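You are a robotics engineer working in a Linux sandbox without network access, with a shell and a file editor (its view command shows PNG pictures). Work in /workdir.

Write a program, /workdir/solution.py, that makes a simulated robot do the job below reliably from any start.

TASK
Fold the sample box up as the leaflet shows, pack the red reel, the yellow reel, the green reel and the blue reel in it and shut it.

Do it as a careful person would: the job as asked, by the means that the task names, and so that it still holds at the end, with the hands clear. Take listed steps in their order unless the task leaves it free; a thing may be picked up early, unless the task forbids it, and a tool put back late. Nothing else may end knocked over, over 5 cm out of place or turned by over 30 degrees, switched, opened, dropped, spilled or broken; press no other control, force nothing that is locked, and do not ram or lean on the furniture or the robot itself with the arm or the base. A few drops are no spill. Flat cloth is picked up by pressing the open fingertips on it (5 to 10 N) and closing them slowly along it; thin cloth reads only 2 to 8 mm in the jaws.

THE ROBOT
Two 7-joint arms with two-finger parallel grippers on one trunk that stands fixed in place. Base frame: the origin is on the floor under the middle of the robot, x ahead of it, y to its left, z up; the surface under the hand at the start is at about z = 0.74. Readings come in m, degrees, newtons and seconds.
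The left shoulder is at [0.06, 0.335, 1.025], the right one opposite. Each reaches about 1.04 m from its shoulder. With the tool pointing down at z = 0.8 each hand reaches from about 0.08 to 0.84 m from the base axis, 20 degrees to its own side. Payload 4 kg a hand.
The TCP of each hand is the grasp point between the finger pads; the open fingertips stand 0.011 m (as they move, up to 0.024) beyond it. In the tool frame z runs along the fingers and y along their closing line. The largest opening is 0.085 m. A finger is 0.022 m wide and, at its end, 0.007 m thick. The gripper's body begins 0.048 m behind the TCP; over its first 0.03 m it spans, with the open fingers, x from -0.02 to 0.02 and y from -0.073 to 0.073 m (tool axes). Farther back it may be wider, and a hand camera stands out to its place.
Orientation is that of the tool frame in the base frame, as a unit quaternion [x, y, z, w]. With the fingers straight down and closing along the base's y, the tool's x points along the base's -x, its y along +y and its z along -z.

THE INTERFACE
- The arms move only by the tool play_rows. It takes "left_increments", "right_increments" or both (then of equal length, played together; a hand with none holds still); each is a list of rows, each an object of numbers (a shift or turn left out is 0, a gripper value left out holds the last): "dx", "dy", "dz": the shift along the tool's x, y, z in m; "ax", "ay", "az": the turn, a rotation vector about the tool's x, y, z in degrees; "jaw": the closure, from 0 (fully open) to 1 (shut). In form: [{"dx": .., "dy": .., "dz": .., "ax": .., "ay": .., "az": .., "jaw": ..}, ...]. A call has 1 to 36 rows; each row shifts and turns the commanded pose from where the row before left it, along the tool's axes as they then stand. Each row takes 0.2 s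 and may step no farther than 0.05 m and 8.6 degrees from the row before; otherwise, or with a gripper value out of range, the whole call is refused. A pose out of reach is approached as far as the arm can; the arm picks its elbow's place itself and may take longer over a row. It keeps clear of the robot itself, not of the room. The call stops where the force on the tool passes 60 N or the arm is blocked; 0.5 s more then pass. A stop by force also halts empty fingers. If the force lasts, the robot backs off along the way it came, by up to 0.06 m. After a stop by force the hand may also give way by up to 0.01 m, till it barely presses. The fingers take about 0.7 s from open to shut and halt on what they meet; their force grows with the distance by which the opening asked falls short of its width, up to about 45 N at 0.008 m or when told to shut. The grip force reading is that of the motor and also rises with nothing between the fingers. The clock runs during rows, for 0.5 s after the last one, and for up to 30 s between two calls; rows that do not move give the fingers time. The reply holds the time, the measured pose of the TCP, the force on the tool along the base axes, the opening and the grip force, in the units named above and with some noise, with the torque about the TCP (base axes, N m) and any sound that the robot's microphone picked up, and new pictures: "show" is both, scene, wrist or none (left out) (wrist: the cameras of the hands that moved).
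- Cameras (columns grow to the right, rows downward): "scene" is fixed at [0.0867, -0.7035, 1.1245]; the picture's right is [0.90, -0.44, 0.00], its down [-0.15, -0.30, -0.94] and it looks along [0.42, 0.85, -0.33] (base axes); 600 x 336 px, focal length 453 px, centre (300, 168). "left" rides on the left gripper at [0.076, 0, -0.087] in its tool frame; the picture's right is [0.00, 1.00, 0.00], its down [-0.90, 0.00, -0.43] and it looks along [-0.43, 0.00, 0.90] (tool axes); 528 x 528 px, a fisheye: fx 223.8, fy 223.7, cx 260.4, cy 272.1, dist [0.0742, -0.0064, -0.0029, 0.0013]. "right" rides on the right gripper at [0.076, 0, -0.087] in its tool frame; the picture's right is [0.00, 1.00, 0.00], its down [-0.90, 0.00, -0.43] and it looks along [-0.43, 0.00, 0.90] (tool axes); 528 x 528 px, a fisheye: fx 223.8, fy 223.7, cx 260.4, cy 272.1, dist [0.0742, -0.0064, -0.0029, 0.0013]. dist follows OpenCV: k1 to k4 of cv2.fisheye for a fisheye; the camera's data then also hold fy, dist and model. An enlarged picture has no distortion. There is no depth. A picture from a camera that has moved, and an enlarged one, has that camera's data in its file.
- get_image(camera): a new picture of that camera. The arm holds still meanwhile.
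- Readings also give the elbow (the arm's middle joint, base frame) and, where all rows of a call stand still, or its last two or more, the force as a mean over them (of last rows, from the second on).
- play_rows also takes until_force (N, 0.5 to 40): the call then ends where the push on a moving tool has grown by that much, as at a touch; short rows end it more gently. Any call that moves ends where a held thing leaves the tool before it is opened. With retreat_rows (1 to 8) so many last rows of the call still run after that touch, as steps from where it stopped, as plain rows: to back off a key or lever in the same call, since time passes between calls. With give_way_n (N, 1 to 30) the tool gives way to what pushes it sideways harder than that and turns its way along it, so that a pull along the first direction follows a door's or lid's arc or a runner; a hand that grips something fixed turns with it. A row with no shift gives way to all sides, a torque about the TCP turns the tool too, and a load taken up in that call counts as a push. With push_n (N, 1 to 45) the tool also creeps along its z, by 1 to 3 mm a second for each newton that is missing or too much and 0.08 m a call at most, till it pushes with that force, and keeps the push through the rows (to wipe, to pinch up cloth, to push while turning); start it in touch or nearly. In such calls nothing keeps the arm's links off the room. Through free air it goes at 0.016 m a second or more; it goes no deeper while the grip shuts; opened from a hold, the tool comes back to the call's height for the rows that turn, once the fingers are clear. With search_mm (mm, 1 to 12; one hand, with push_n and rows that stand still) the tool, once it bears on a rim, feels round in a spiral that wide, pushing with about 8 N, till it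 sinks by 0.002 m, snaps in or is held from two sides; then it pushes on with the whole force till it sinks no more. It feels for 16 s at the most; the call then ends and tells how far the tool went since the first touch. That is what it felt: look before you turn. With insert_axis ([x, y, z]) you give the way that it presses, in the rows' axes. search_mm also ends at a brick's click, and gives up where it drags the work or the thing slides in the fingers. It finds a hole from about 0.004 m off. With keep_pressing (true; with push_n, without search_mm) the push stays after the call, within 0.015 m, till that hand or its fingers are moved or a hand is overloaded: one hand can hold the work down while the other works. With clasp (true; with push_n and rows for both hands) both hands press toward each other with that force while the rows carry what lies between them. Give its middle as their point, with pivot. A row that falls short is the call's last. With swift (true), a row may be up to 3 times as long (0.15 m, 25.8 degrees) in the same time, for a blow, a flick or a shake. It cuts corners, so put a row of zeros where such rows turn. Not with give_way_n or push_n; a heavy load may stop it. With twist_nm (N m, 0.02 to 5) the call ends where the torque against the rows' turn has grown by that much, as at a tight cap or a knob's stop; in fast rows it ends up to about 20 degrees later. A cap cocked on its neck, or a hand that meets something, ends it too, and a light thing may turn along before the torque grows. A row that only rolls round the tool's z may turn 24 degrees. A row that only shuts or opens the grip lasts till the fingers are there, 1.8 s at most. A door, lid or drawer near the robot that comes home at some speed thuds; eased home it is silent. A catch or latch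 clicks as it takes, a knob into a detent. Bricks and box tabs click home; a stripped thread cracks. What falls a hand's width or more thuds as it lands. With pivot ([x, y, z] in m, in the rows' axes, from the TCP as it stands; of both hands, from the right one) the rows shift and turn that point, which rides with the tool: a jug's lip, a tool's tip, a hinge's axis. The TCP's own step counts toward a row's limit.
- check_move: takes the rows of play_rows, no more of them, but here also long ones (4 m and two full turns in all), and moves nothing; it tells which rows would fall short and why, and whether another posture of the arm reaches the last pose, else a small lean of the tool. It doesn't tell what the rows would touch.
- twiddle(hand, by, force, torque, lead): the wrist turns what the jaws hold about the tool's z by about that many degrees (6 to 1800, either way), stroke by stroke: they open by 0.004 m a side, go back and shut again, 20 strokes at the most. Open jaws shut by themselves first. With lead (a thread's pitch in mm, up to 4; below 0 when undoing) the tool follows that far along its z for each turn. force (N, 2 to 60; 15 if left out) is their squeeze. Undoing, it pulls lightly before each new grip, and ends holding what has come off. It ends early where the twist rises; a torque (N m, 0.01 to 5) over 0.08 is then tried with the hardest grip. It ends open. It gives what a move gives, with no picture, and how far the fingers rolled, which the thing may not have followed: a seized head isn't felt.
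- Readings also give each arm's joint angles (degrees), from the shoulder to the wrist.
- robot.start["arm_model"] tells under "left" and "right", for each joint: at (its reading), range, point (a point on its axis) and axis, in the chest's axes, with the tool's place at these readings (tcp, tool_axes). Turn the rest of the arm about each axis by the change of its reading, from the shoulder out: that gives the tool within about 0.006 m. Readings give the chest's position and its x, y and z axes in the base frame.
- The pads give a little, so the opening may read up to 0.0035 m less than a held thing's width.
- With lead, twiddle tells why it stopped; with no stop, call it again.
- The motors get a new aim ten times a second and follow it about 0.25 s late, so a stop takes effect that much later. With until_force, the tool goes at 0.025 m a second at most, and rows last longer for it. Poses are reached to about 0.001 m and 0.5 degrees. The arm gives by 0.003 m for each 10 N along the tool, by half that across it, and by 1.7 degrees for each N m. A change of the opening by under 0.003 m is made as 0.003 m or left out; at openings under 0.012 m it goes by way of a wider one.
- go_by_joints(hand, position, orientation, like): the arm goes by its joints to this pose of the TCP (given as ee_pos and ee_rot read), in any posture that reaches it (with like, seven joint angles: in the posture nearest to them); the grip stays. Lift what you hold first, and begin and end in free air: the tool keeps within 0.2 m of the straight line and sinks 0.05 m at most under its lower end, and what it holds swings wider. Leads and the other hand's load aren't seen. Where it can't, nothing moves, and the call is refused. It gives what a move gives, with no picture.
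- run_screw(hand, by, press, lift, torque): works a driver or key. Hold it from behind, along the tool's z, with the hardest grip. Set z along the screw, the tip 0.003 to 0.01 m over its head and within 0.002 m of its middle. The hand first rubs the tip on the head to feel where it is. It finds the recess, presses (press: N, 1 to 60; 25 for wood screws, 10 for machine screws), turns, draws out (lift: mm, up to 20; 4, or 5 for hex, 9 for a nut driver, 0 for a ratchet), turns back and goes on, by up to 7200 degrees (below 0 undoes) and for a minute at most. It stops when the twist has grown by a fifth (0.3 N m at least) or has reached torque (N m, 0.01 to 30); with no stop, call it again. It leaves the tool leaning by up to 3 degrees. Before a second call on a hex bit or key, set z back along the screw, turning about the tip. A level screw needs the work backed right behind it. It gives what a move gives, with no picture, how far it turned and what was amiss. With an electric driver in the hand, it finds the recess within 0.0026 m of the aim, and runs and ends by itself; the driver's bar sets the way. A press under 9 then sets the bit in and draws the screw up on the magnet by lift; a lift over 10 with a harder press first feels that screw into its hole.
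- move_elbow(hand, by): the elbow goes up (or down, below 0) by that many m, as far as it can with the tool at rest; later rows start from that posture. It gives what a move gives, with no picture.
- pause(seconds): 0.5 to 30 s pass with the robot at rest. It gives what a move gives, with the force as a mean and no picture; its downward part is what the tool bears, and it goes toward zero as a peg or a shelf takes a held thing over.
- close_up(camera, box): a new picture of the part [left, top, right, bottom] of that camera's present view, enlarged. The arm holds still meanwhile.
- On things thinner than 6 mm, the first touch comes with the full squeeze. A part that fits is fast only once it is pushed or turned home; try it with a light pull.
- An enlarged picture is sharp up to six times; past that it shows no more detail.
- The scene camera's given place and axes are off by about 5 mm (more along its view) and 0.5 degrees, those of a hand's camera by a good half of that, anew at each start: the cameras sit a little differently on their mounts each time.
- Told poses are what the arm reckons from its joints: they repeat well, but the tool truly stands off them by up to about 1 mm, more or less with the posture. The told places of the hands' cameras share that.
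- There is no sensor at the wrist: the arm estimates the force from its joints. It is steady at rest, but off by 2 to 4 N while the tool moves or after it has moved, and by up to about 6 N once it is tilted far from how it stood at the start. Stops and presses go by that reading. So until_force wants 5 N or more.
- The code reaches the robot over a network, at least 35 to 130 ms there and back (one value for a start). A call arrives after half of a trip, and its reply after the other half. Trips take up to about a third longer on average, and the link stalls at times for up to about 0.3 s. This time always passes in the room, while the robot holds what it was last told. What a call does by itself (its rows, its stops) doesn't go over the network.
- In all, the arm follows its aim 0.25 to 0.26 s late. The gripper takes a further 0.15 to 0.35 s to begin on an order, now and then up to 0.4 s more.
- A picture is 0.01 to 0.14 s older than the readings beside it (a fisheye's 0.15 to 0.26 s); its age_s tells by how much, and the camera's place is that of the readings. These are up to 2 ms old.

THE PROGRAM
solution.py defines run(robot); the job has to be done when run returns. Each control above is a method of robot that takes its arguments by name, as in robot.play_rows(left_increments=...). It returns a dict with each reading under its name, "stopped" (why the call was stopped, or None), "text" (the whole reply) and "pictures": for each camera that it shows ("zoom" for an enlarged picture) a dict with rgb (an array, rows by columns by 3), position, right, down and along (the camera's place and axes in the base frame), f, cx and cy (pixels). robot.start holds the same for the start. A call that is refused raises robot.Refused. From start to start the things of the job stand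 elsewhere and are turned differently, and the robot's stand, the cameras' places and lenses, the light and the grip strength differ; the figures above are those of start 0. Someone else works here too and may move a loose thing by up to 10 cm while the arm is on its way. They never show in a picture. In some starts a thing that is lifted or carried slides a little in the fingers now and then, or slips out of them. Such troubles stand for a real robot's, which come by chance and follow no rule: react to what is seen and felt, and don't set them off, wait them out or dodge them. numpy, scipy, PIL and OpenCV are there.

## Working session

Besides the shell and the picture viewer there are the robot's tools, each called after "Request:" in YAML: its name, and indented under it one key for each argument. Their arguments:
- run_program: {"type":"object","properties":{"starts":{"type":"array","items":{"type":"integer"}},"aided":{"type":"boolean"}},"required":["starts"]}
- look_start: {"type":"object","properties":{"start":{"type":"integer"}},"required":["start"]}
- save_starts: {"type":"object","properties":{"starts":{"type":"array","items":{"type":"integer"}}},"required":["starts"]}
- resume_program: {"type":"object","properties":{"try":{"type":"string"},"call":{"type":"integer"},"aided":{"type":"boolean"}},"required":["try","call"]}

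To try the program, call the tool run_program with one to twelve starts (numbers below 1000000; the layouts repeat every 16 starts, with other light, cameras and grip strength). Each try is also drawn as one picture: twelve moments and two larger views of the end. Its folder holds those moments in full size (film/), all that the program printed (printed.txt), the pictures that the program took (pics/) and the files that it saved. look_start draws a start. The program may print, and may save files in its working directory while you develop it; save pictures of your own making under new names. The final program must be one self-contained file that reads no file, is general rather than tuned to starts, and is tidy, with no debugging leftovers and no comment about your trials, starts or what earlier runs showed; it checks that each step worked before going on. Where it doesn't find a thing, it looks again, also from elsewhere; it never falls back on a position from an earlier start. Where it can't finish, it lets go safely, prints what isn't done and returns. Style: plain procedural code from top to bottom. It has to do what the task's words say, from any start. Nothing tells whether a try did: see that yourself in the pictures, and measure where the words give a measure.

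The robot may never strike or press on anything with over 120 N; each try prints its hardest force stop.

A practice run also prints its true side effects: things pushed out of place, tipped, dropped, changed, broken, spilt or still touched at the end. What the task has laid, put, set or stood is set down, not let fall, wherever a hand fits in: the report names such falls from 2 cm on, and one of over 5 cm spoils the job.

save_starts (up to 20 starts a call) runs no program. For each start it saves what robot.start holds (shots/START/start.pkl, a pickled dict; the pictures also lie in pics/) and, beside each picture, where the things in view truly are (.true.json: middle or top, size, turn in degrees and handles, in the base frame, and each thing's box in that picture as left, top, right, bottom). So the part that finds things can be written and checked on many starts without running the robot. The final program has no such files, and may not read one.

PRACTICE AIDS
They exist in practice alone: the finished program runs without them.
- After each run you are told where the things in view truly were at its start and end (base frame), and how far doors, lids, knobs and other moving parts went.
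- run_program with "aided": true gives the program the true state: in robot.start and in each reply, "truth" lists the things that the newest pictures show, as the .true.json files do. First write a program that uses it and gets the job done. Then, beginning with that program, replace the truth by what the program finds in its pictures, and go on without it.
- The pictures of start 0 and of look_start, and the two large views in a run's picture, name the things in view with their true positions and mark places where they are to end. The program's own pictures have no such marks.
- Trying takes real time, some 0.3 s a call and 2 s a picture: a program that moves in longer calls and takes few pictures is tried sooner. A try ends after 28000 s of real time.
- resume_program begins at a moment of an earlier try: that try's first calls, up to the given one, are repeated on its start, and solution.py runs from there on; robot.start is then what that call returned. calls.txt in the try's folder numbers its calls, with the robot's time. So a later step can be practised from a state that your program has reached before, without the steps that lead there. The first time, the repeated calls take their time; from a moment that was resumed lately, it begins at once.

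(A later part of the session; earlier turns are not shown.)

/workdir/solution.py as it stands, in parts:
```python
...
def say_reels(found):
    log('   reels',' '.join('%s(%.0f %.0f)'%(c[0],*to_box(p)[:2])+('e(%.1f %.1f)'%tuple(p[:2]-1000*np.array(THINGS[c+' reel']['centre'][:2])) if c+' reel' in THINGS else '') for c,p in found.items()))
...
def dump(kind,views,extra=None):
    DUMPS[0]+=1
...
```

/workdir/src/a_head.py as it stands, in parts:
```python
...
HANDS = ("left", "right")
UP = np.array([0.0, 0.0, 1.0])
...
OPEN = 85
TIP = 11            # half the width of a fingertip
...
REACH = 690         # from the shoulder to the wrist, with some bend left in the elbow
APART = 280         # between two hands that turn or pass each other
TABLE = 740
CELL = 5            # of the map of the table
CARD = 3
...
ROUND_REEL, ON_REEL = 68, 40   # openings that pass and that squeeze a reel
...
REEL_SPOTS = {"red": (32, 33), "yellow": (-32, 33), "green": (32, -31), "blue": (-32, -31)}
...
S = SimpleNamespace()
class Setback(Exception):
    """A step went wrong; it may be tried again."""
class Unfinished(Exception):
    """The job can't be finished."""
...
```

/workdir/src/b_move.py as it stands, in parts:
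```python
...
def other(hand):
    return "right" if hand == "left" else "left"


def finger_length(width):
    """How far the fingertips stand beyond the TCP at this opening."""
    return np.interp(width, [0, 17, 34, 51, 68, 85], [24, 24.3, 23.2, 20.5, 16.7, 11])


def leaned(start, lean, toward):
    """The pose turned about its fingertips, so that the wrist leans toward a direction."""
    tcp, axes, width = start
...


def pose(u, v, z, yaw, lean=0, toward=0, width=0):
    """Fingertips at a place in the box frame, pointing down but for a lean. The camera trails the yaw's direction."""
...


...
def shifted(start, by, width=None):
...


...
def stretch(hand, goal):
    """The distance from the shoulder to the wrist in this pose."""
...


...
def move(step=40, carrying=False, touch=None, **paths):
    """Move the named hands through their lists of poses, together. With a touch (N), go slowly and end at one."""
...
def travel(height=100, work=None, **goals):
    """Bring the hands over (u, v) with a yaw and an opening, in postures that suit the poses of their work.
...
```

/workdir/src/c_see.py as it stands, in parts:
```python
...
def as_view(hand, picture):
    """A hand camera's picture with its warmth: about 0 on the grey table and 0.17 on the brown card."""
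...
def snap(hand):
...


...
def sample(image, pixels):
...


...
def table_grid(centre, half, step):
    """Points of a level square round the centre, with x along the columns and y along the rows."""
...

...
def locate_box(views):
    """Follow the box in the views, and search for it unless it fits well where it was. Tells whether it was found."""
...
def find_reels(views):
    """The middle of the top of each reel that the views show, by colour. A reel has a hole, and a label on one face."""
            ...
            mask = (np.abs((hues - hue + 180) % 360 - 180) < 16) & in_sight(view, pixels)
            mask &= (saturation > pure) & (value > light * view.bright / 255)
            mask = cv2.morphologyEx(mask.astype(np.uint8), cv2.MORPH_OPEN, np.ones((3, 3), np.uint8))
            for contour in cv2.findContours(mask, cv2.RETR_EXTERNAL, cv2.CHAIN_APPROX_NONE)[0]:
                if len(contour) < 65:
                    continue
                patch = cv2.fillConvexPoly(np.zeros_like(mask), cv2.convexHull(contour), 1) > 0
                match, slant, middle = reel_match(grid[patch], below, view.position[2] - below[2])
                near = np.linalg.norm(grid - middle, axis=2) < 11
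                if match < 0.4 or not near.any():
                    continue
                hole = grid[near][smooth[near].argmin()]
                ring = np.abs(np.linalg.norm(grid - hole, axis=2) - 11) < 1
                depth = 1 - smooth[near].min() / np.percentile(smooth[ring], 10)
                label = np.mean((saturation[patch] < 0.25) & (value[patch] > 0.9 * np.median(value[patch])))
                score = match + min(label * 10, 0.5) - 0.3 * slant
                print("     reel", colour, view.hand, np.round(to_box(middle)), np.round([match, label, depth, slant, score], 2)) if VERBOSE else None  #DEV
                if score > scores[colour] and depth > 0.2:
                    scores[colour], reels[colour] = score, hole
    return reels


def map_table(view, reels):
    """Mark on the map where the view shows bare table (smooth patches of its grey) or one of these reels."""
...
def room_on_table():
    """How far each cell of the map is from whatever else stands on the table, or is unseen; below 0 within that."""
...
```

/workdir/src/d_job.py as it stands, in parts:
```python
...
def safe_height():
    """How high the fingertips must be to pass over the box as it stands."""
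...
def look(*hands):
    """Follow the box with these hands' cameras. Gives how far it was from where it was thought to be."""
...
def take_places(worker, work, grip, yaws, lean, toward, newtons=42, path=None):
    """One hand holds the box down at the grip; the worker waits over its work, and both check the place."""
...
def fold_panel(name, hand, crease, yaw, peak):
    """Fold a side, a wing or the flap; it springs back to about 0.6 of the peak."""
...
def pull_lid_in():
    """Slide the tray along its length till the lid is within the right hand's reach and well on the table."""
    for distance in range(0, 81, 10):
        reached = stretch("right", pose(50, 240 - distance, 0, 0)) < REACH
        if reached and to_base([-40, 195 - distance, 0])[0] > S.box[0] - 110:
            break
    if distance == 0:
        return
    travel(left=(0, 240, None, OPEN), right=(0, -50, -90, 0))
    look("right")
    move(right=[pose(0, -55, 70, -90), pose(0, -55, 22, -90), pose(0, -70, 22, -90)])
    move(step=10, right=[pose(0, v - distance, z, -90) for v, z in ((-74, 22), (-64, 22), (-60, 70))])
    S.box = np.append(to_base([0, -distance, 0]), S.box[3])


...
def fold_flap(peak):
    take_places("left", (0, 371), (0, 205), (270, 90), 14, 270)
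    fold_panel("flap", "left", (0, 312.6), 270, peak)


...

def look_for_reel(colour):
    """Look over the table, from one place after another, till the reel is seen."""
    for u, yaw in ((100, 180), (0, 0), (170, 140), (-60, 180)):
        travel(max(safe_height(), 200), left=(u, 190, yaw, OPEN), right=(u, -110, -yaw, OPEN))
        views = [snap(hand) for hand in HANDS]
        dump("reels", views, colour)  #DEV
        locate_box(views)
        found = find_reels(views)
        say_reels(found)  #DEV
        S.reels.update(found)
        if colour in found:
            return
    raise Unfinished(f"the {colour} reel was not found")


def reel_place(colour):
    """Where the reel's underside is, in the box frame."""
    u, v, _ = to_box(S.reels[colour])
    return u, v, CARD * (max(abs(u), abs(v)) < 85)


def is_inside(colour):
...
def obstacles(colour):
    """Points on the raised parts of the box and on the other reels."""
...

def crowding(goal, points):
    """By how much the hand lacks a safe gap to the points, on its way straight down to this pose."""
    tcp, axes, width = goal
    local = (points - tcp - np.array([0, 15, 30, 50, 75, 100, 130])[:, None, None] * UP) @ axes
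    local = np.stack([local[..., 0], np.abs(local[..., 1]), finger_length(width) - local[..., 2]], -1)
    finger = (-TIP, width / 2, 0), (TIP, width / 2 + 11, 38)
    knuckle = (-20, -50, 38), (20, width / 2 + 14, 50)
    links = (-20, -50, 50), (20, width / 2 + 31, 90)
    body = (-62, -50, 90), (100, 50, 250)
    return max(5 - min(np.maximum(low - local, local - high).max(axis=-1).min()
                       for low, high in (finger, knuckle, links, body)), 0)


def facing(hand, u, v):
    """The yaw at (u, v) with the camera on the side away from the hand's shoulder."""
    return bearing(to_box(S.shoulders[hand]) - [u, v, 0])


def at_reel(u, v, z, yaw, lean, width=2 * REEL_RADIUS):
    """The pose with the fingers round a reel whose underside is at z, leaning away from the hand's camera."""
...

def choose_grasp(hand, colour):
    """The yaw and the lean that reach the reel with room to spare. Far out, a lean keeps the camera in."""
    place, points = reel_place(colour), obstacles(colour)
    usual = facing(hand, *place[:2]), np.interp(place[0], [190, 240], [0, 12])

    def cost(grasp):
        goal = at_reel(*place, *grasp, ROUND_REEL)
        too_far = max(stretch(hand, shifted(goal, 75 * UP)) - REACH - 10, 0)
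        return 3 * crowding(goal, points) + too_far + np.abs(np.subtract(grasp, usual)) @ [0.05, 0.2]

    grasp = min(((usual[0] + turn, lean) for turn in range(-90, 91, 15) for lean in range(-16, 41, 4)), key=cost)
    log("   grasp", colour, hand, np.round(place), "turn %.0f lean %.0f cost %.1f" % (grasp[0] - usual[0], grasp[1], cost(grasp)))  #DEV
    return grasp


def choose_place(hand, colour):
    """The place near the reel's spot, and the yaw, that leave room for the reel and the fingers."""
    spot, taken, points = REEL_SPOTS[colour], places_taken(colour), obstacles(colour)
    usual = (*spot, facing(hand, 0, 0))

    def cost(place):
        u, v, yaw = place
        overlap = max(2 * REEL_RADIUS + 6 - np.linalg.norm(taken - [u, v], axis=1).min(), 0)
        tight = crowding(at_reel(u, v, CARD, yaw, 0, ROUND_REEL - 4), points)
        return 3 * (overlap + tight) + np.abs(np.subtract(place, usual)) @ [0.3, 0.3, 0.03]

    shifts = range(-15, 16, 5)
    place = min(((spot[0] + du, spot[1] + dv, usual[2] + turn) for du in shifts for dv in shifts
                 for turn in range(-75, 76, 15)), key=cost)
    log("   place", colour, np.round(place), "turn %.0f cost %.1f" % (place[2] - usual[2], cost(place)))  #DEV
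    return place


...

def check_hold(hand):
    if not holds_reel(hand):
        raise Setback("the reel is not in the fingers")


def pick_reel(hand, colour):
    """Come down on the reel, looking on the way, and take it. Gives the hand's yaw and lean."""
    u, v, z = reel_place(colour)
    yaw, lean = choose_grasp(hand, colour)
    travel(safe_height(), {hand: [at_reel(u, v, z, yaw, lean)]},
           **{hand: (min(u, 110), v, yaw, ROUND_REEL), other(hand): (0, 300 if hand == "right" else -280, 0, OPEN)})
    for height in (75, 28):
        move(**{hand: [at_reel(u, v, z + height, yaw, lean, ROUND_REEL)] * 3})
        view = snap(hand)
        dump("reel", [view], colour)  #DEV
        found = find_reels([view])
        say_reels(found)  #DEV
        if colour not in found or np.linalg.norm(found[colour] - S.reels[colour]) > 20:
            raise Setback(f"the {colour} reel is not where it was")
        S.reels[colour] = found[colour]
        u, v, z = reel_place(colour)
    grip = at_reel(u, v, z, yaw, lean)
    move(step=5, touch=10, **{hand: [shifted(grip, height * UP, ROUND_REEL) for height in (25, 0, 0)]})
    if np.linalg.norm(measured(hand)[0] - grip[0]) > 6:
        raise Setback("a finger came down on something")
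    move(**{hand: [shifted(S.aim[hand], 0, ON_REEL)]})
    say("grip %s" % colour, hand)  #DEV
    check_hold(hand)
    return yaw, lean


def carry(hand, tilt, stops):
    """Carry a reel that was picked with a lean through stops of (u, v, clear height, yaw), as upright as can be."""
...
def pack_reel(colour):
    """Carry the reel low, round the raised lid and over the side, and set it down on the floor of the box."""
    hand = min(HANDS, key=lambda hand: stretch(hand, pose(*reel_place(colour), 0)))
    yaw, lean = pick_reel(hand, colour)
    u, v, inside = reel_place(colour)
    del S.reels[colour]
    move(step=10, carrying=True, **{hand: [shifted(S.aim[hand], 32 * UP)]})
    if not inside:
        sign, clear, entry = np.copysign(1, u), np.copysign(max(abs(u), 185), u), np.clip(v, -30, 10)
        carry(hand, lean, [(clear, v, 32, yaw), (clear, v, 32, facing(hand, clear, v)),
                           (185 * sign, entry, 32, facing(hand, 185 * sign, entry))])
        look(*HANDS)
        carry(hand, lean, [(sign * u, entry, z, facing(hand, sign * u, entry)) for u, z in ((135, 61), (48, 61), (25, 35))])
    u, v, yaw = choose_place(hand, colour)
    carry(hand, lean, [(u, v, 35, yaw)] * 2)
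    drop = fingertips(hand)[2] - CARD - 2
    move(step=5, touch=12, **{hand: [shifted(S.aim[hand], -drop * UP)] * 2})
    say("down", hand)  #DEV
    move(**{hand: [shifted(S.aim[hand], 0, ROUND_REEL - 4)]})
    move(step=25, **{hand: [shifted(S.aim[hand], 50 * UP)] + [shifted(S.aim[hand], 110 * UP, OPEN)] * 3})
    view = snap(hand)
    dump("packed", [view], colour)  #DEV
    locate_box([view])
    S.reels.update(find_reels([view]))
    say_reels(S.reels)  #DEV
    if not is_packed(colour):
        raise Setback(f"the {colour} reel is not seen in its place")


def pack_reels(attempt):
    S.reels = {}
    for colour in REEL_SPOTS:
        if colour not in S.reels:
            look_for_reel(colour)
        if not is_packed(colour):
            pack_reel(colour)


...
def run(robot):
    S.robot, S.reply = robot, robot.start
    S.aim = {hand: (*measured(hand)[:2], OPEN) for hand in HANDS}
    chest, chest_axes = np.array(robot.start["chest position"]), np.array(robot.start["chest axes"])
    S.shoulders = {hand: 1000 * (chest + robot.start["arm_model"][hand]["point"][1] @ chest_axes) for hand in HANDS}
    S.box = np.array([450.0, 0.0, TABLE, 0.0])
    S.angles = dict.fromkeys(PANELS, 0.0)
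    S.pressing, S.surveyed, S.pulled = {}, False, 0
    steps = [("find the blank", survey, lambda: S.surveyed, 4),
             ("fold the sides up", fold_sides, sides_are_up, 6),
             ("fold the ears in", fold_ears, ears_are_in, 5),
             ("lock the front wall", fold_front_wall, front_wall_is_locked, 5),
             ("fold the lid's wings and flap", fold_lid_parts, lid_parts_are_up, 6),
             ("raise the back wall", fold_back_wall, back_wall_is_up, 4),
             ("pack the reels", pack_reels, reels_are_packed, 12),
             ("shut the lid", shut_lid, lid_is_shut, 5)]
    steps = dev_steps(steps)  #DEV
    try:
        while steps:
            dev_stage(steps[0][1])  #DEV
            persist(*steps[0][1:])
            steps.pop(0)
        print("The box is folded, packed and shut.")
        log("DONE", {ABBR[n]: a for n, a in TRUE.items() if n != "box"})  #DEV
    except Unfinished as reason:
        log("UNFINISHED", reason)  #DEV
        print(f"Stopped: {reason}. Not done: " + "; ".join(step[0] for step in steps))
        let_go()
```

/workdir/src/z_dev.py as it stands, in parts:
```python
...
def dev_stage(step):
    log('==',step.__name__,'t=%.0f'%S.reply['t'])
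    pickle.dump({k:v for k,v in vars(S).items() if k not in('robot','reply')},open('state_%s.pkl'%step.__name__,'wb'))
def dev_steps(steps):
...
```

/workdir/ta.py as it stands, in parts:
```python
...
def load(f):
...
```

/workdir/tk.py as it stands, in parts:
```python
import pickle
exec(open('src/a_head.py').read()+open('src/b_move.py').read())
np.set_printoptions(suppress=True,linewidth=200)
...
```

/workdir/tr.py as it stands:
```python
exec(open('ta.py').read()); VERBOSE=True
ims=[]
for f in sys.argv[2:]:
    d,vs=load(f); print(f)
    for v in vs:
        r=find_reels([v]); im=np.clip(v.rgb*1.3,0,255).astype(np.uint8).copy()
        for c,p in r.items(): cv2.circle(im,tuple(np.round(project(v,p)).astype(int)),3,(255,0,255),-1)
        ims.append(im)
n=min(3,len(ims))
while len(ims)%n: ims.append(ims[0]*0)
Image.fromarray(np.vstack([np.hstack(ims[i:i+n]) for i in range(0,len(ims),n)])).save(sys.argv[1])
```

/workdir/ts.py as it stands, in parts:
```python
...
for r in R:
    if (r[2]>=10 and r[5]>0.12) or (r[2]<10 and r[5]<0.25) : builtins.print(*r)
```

```bash
cd /workdir && sed -i 's/near = np.linalg.norm(grid - middle, axis=2) < 11/near = np.linalg.norm(grid - middle, axis=2) < 16/' src/c_see.py && python - <<'E'
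s=open('/workdir/ts.py').read()
s=s.replace("if (r[2]>=10 and r[5]>0.12) or (r[2]<10 and r[5]<0.25) : builtins.print(*r)","if r[8]>7 or (r[8]<0 and r[2]<20 and r[6]<1.5) or (r[2]>40 and r[5]>0.1): builtins.print(*r)").replace('Pool(6)','Pool(2)')
open('/workdir/ts.py','w').write(s)
E
python ts.py 'runs/06[3-6]*/d*_reel*.pkl' 'runs/06[3-6]*/d*_packed.pkl' 'runs/06[3-6]*/d*_survey.pkl' 'runs/066*/d*_inspect.pkl' | head -40
```

```text
1872 match label depth slant score percentiles
[[ 0.45  0.   -1.16  0.06  0.24]
 [ 0.61  0.04  0.21  0.11  0.6 ]
 [ 0.72  0.06  0.34  0.15  0.9 ]
 [ 0.98  0.11  0.57  0.71  1.25]]
063_start18/d026_packed.pkl blue 34 0.7 0.13 0.24 1.72 0.68 42
063_start25/d001_survey.pkl green 18 0.58 0.23 0.06 0.6 0.9 -1
066_start16/d017_inspect.pkl yellow 5 0.8 0.08 -0.21 0.92 1.03 -1
066_start16/d037_inspect.pkl blue 3 1.0 0.05 -0.9 0.79 1.26 -1
066_start16/d053_inspect.pkl blue 4 1.0 0.04 -0.61 0.79 1.13 -1
066_start22/d017_inspect.pkl yellow 8 1.0 0.02 -1.16 0.8 0.99 -1
066_start22/d017_inspect.pkl green 18 0.96 0.07 -0.08 0.81 1.22 -1
066_start25/d027_reel.pkl blue 31 0.47 0.04 0.22 1.19 0.54 43
066_start27/d045_reels.pkl yellow 4 0.96 0.04 0.03 0.88 1.09 -1
066_start31/d015_inspect.pkl blue 13 0.85 0.12 0.42 1.76 0.82 9
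066_start31/d019_inspect.pkl yellow 13 0.84 0.04 0.32 1.51 0.81 10
066_start31/d026_reels.pkl green 8 0.82 0.16 0.34 1.62 0.84 8
066_start31/d026_reels.pkl blue 9 0.85 0.15 0.39 1.35 0.94 8
066_start31/d030_packed.pkl blue 32 0.51 0.16 0.26 1.03 0.7 35
066_start31/d032_reels.pkl green 8 0.81 0.17 0.36 1.62 0.82 8
```

```bash
cd /workdir && python - <<'E'
def sub(path, old, new):
    s=open(path).read()
    assert s.count(old)==1, (path, old, s.count(old))
    open(path,'w').write(s.replace(old,new))
B='src/b_move.py'; D='src/d_job.py'; A='src/a_head.py'; C='src/c_see.py'
sub(C,'and depth > 0.2:','and depth > 0.27:')
sub(A,'TABLE = 740\n','LANE = 185          # from the middle of the box to where a hand passes it\nTABLE = 740\n')
s=open(D).read()
a=s.index('def look_for_reel(colour):'); b=s.index('def reel_place(colour):')
s=s[:a]+'''def note_reels(hands):
    """Look with these hands' cameras, and note the reels and the bare table. Gives the views and those reels."""
    views = [snap(hand) for hand in hands]
    found = find_reels(views)
    for view in views:
        map_table(view, found)
    say_reels(found)  #DEV
    return views, found


def look_for_reel(colour):
    """Look over the table, from one place after another, till the reel is seen."""
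    for u, yaw, lean in ((110, 180, 20), (100, 180, 0), (0, 0, 0), (LANE, 140, 20), (-60, 180, 0)):
        height = max(safe_height(), 200)
        travel(height, left=(u, 190, yaw, OPEN), right=(u, -110, -yaw, OPEN))
        move(**{hand: [leaned(S.aim[hand], lean, 180)] * 3 for hand in HANDS})
        views, found = note_reels(HANDS)
        dump("reels", views, colour)  #DEV
        locate_box(views)
        S.reels.update(found)
        if colour in found:
            return
    raise Unfinished(f"the {colour} reel was not found")


'''+s[b:]
a=s.index('def crowding(goal, points):'); b=s.index('def facing(hand, u, v):')
s=s[:a]+'''def hand_parts(width):
    """Boxes round half of a hand, by their corners: toward the camera, out along the closing line, back from the tips."""
    finger = (-TIP, width / 2, 0), (TIP, width / 2 + 11, 38)
    knuckle = (-20, 0, 38), (20, width / 2 + 14, 50)
    links = (-20, 0, 50), (20, width / 2 + 31, 90)
    body = (-62, 0, 90), (100, 45, 220)
    return np.array([finger, knuckle, links, body])


def crowding(goal, points):
    """By how much the hand lacks a safe gap to the points, on its way straight down to this pose."""
    tcp, axes, width = goal
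    local = (points - tcp - np.array([0, 15, 30, 50, 75, 100, 130])[:, None, None] * UP) @ axes
    local = np.stack([local[..., 0], np.abs(local[..., 1]), finger_length(width) - local[..., 2]], -1)
    return max(5 - min(np.maximum(low - local, local - high).max(axis=-1).min() for low, high in hand_parts(width)), 0)


def trespass(goal, room):
    """By how much the fingers, and the rest of the hand, lack a safe gap to what else stands on the table."""
    tcp, axes, width = goal
    shares = np.mgrid[0:1:3j, 0:1:2j, 0:1:2j].reshape(3, -1).T
    local = np.array([low + (high - low) * shares for low, high in hand_parts(width)])
    points = tcp + (np.hstack([local * [1, 1, -1], local * [1, -1, -1]]) + finger_length(width) * UP) @ axes.T
    lacks = np.maximum(10 - sample(room, (points - S.cells[0, 0])[..., :2] / CELL).min(axis=1), 0)
    return lacks[:-1].max() + lacks[-1] / 3


'''+s[b:]
a=s.index('def choose_grasp(hand, colour):'); b=s.index('def choose_place(hand, colour):')
s=s[:a]+'''def choose_grasp(hand, colour):
    """The yaw and the lean that reach the reel with room to spare, and the gate: where to leave the lane for it."""
    (u, v, z), points, room = reel_place(colour), obstacles(colour), room_on_table()
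    gates = [(min(u, LANE), v + max(u - LANE, 0) * slope) for slope in (0, -0.3, 0.3, -0.6, 0.6)]

    def way_cost(yaw, lean, gate):
        way = np.linspace((u, v, lean), (*gate, 0), 5)
        return (2 * max(trespass(at_reel(u, v, z, yaw, lean, ROUND_REEL), room) for u, v, lean in way)
                + 0.05 * abs(gate[1] - v))

    def cost(grasp):
        goal = at_reel(u, v, z, *grasp, ROUND_REEL)
        too_far = max(stretch(hand, shifted(goal, 75 * UP)) - REACH - 10, 0)
        return (3 * crowding(goal, points) + too_far + min(way_cost(*grasp, gate) for gate in gates)
                + 0.05 * abs(grasp[0] - usual) + 0.2 * abs(grasp[1]))

    usual = facing(hand, u, v)
    grasp = min(((usual + turn, lean) for turn in range(-90, 91, 15) for lean in range(-15, 41, 5)), key=cost)
    log("   grasp", colour, hand, np.round([u, v]), "turn %.0f lean %.0f cost %.1f" % (grasp[0] - usual, grasp[1], cost(grasp)), np.round(min(gates, key=lambda gate: way_cost(*grasp, gate))))  #DEV
    return *grasp, min(gates, key=lambda gate: way_cost(*grasp, gate))


'''+s[b:]
open(D,'w').write(s)
sub(D,'''def pick_reel(hand, colour):
    """Come down on the reel, looking on the way, and take it. Gives the hand's yaw and lean."""
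    u, v, z = reel_place(colour)
    yaw, lean = choose_grasp(hand, colour)
    travel(safe_height(), {hand: [at_reel(u, v, z, yaw, lean)]},
           **{hand: (min(u, 110), v, yaw, ROUND_REEL), other(hand): (0, 300 if hand == "right" else -280, 0, OPEN)})
''','''def pick_reel(hand, colour, yaw, lean, gate):
    """Come down on the reel from over the gate, looking on the way, and take it."""
    u, v, z = reel_place(colour)
    travel(safe_height(), {hand: [at_reel(u, v, z, yaw, lean)]},
           **{hand: (*gate, yaw, ROUND_REEL), other(hand): (0, 300 if hand == "right" else -280, 0, OPEN)})
''')
sub(D,'''        view = snap(hand)
        dump("reel", [view], colour)  #DEV
        found = find_reels([view])
        say_reels(found)  #DEV
        if colour not in found or np.linalg.norm(found[colour] - S.reels[colour]) > 20:
            raise Setback(f"the {colour} reel is not where it was")
''','''        views, found = note_reels([hand])
        dump("reel", views, colour)  #DEV
        if colour not in found or np.linalg.norm(found[colour] - S.reels[colour]) > 15:
            move(**{hand: [at_reel(u, v, z + 75, yaw, lean, ROUND_REEL), at_reel(*gate, safe_height(), yaw, lean / 2)]})
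            raise Setback(f"the {colour} reel is not where it was")
''')
sub(D,'''    check_hold(hand)
    return yaw, lean
''','''    check_hold(hand)
''')
sub(D,'''    yaw, lean = pick_reel(hand, colour)
''','''    yaw, lean, gate = choose_grasp(hand, colour)
    pick_reel(hand, colour, yaw, lean, gate)
''')
sub(D,'''        sign, clear, entry = np.copysign(1, u), np.copysign(max(abs(u), 185), u), np.clip(v, -30, 10)
        carry(hand, lean, [(clear, v, 32, yaw), (clear, v, 32, facing(hand, clear, v)),
                           (185 * sign, entry, 32, facing(hand, 185 * sign, entry))])
        look(*HANDS)
''','''        sign, entry = np.copysign(1, u), np.clip(gate[1], -30, 10)
        carry(hand, lean, [(sign * LANE, gate[1], 32, yaw)]
              + [(sign * LANE, v, 32, facing(hand, sign * LANE, v)) for v in (gate[1], entry)])
        look(*HANDS)
''')
sub(D,'''    view = snap(hand)
    dump("packed", [view], colour)  #DEV
    locate_box([view])
    S.reels.update(find_reels([view]))
    say_reels(S.reels)  #DEV
''','''    views, found = note_reels([hand])
    dump("packed", views, colour)  #DEV
    locate_box(views)
    S.reels.update(found)
''')
sub(D,'''    S.reels = {}
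    for colour in REEL_SPOTS:
''','''    S.reels = {colour: S.reels[colour] for colour in REEL_SPOTS if is_inside(colour)}
    S.cells = table_grid(np.array([*(S.box[:2] + [150, 0]), TABLE]), 560, CELL)
    S.bare = False
    for colour in REEL_SPOTS:
''')
sub(D,'''        reached = stretch("right", pose(50, 240 - distance, 0, 0)) < REACH
''','''        reached = stretch("right", pose(50, 240 - distance, 0, 0)) < REACH
        reached &= stretch("left", pose(0, 364 - distance, 0, 0)) > CRAMPED
''')
sub(D,"""till the lid is within the right hand's reach and well on the table.""","""till the lid is within the reach of both hands and well on the table.""")
sub(A,'APART = 280 ','CRAMPED = 260       # the same, with the elbow nearly shut\nAPART = 280 ')
sub(D,'''    take_places("left", (0, 371), (0, 205), (270, 90), 14, 270)
    fold_panel("flap", "left", (0, 312.6), 270, peak)
''','''    u = np.clip(CRAMPED + 10 - stretch("left", pose(0, 364, 0, 0)), 0, 20)
    take_places("left", (u, 371), (u, 205), (270, 90), 14, 270)
    fold_panel("flap", "left", (u, 312.6), 270, peak)
''')
E
cat > tp.py <<'E'
import pickle,time,glob,sys
exec(open('/workdir/solution.py').read())
log=print
for run,fs,c in (('066_start30','d021 d022 d023 d025 d026','red'),('066_start27','d063 d064 d065 d067 d068 d069','blue'),('066_start31','d020 d022','green'),('066_start16','d020 d021','green')):
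    st=pickle.load(open('/workdir/runs/%s/state_pack_reels.pkl'%run,'rb')); vars(S).update(st)
    S.cells = table_grid(np.array([*(S.box[:2] + [150, 0]), TABLE]), 560, CELL); S.bare=False; S.reels={}
    for n in fs.split():
        d=pickle.load(open(glob.glob('/workdir/runs/%s/%s*'%(run,n))[0],'rb')); vs=[as_view(h,p) for h,p in d['pics']]
        f=find_reels(vs); S.reels.update(f)
        for v in vs: map_table(v,f)
    h=min(HANDS, key=lambda hand: stretch(hand, pose(*reel_place(c), 0))); t=time.time(); print(run,choose_grasp(h,c),time.time()-t)
E
./mk2 dev && python tp.py
```

```text
   grasp red left [344. 344.] turn -30 lean 35 cost 19.9 [185. 344.]
066_start30 (np.float64(-208.1849232160408), 35, (185, np.float64(343.50397145570963))) 0.47336387634277344
   grasp blue right [452. -89.] turn -30 lean 25 cost 6.5 [185. -89.]
066_start27 (np.float64(-189.42668761230368), 25, (185, np.float64(-89.09000457684431))) 0.6083080768585205
   grasp green right [346.  -4.] turn -15 lean 40 cost 9.0 [185.  -4.]
066_start31 (np.float64(-165.204552497782), 40, (185, np.float64(-4.333102930758981))) 0.48283863067626953
   grasp green right [209. -29.] turn 45 lean 0 cost 2.2 [185. -29.]
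066_start16 (np.float64(-115.63889840744744), 0, (185, np.float64(-29.03220901943192))) 0.48181843757629395
```

```bash
cd /workdir && python - <<'E'
def sub(path, old, new):
    s=open(path).read()
    assert s.count(old)==1, (path, old, s.count(old))
    open(path,'w').write(s.replace(old,new))
D='src/d_job.py'
sub(D,'''    S.cells = table_grid(np.array([*(S.box[:2] + [150, 0]), TABLE]), 560, CELL)
    S.bare = False
''','')
sub(D,'''    S.pressing, S.surveyed, S.pulled = {}, False, 0
''','''    S.cells = table_grid(np.array([600, 0, TABLE]), 600, CELL)
    S.bare = np.zeros(S.cells.shape[:2], bool)
    S.pressing, S.surveyed, S.pulled = {}, False, 0
''')
sub(D,'''    """By how much the fingers, and the rest of the hand, lack a safe gap to what else stands on the table."""''',
'''    """By how much the hand lacks a safe gap to what else stands on the table. Its high body may jut over a little."""''')
sub(D,'''    lacks = np.maximum(10 - sample(room, (points - S.cells[0, 0])[..., :2] / CELL).min(axis=1), 0)
    return lacks[:-1].max() + lacks[-1] / 3
''','''    gaps = sample(room, (points - S.cells[0, 0])[..., :2] / CELL).min(axis=1)
    return max(10 - gaps[:-1].min(), 0) + max(-12 - gaps[-1], 0) / 3
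''')
sub('src/z_dev.py',"if k not in('robot','reply')","if k not in('robot','reply','cells','bare')")
E
sed -i 's/S.bare=False/S.bare=np.zeros(S.cells.shape[:2],bool)/' tp.py; ./mk2 dev && python tp.py; ./mk2 dev from=066_start30:pack_reels
```

```text
   grasp red left [344. 344.] turn -60 lean 25 cost 8.0 [185. 344.]
066_start30 (np.float64(-238.1849232160408), 25, (185, np.float64(343.50397145570963))) 0.4755852222442627
   grasp blue right [452. -89.] turn 0 lean 20 cost 4.0 [185. -89.]
066_start27 (np.float64(-159.42668761230368), 20, (185, np.float64(-89.09000457684431))) 0.4785032272338867
   grasp green right [346.  -4.] turn -30 lean 30 cost 7.5 [185.  -4.]
066_start31 (np.float64(-180.204552497782), 30, (185, np.float64(-4.333102930758981))) 0.4623546600341797
   grasp green right [209. -29.] turn 30 lean 0 cost 1.5 [185. -29.]
066_start16 (np.float64(-130.63889840744744), 0, (185, np.float64(-29.03220901943192))) 0.47156405448913574
/workdir/runs/066_start30 resume at call [['278', '670.9', 's', 'go_by_joints'], ['279', '670.9', 's', 'get_image']]
```

```bash
cd /workdir && ./mk2 dev
```

```text
(no output)
```

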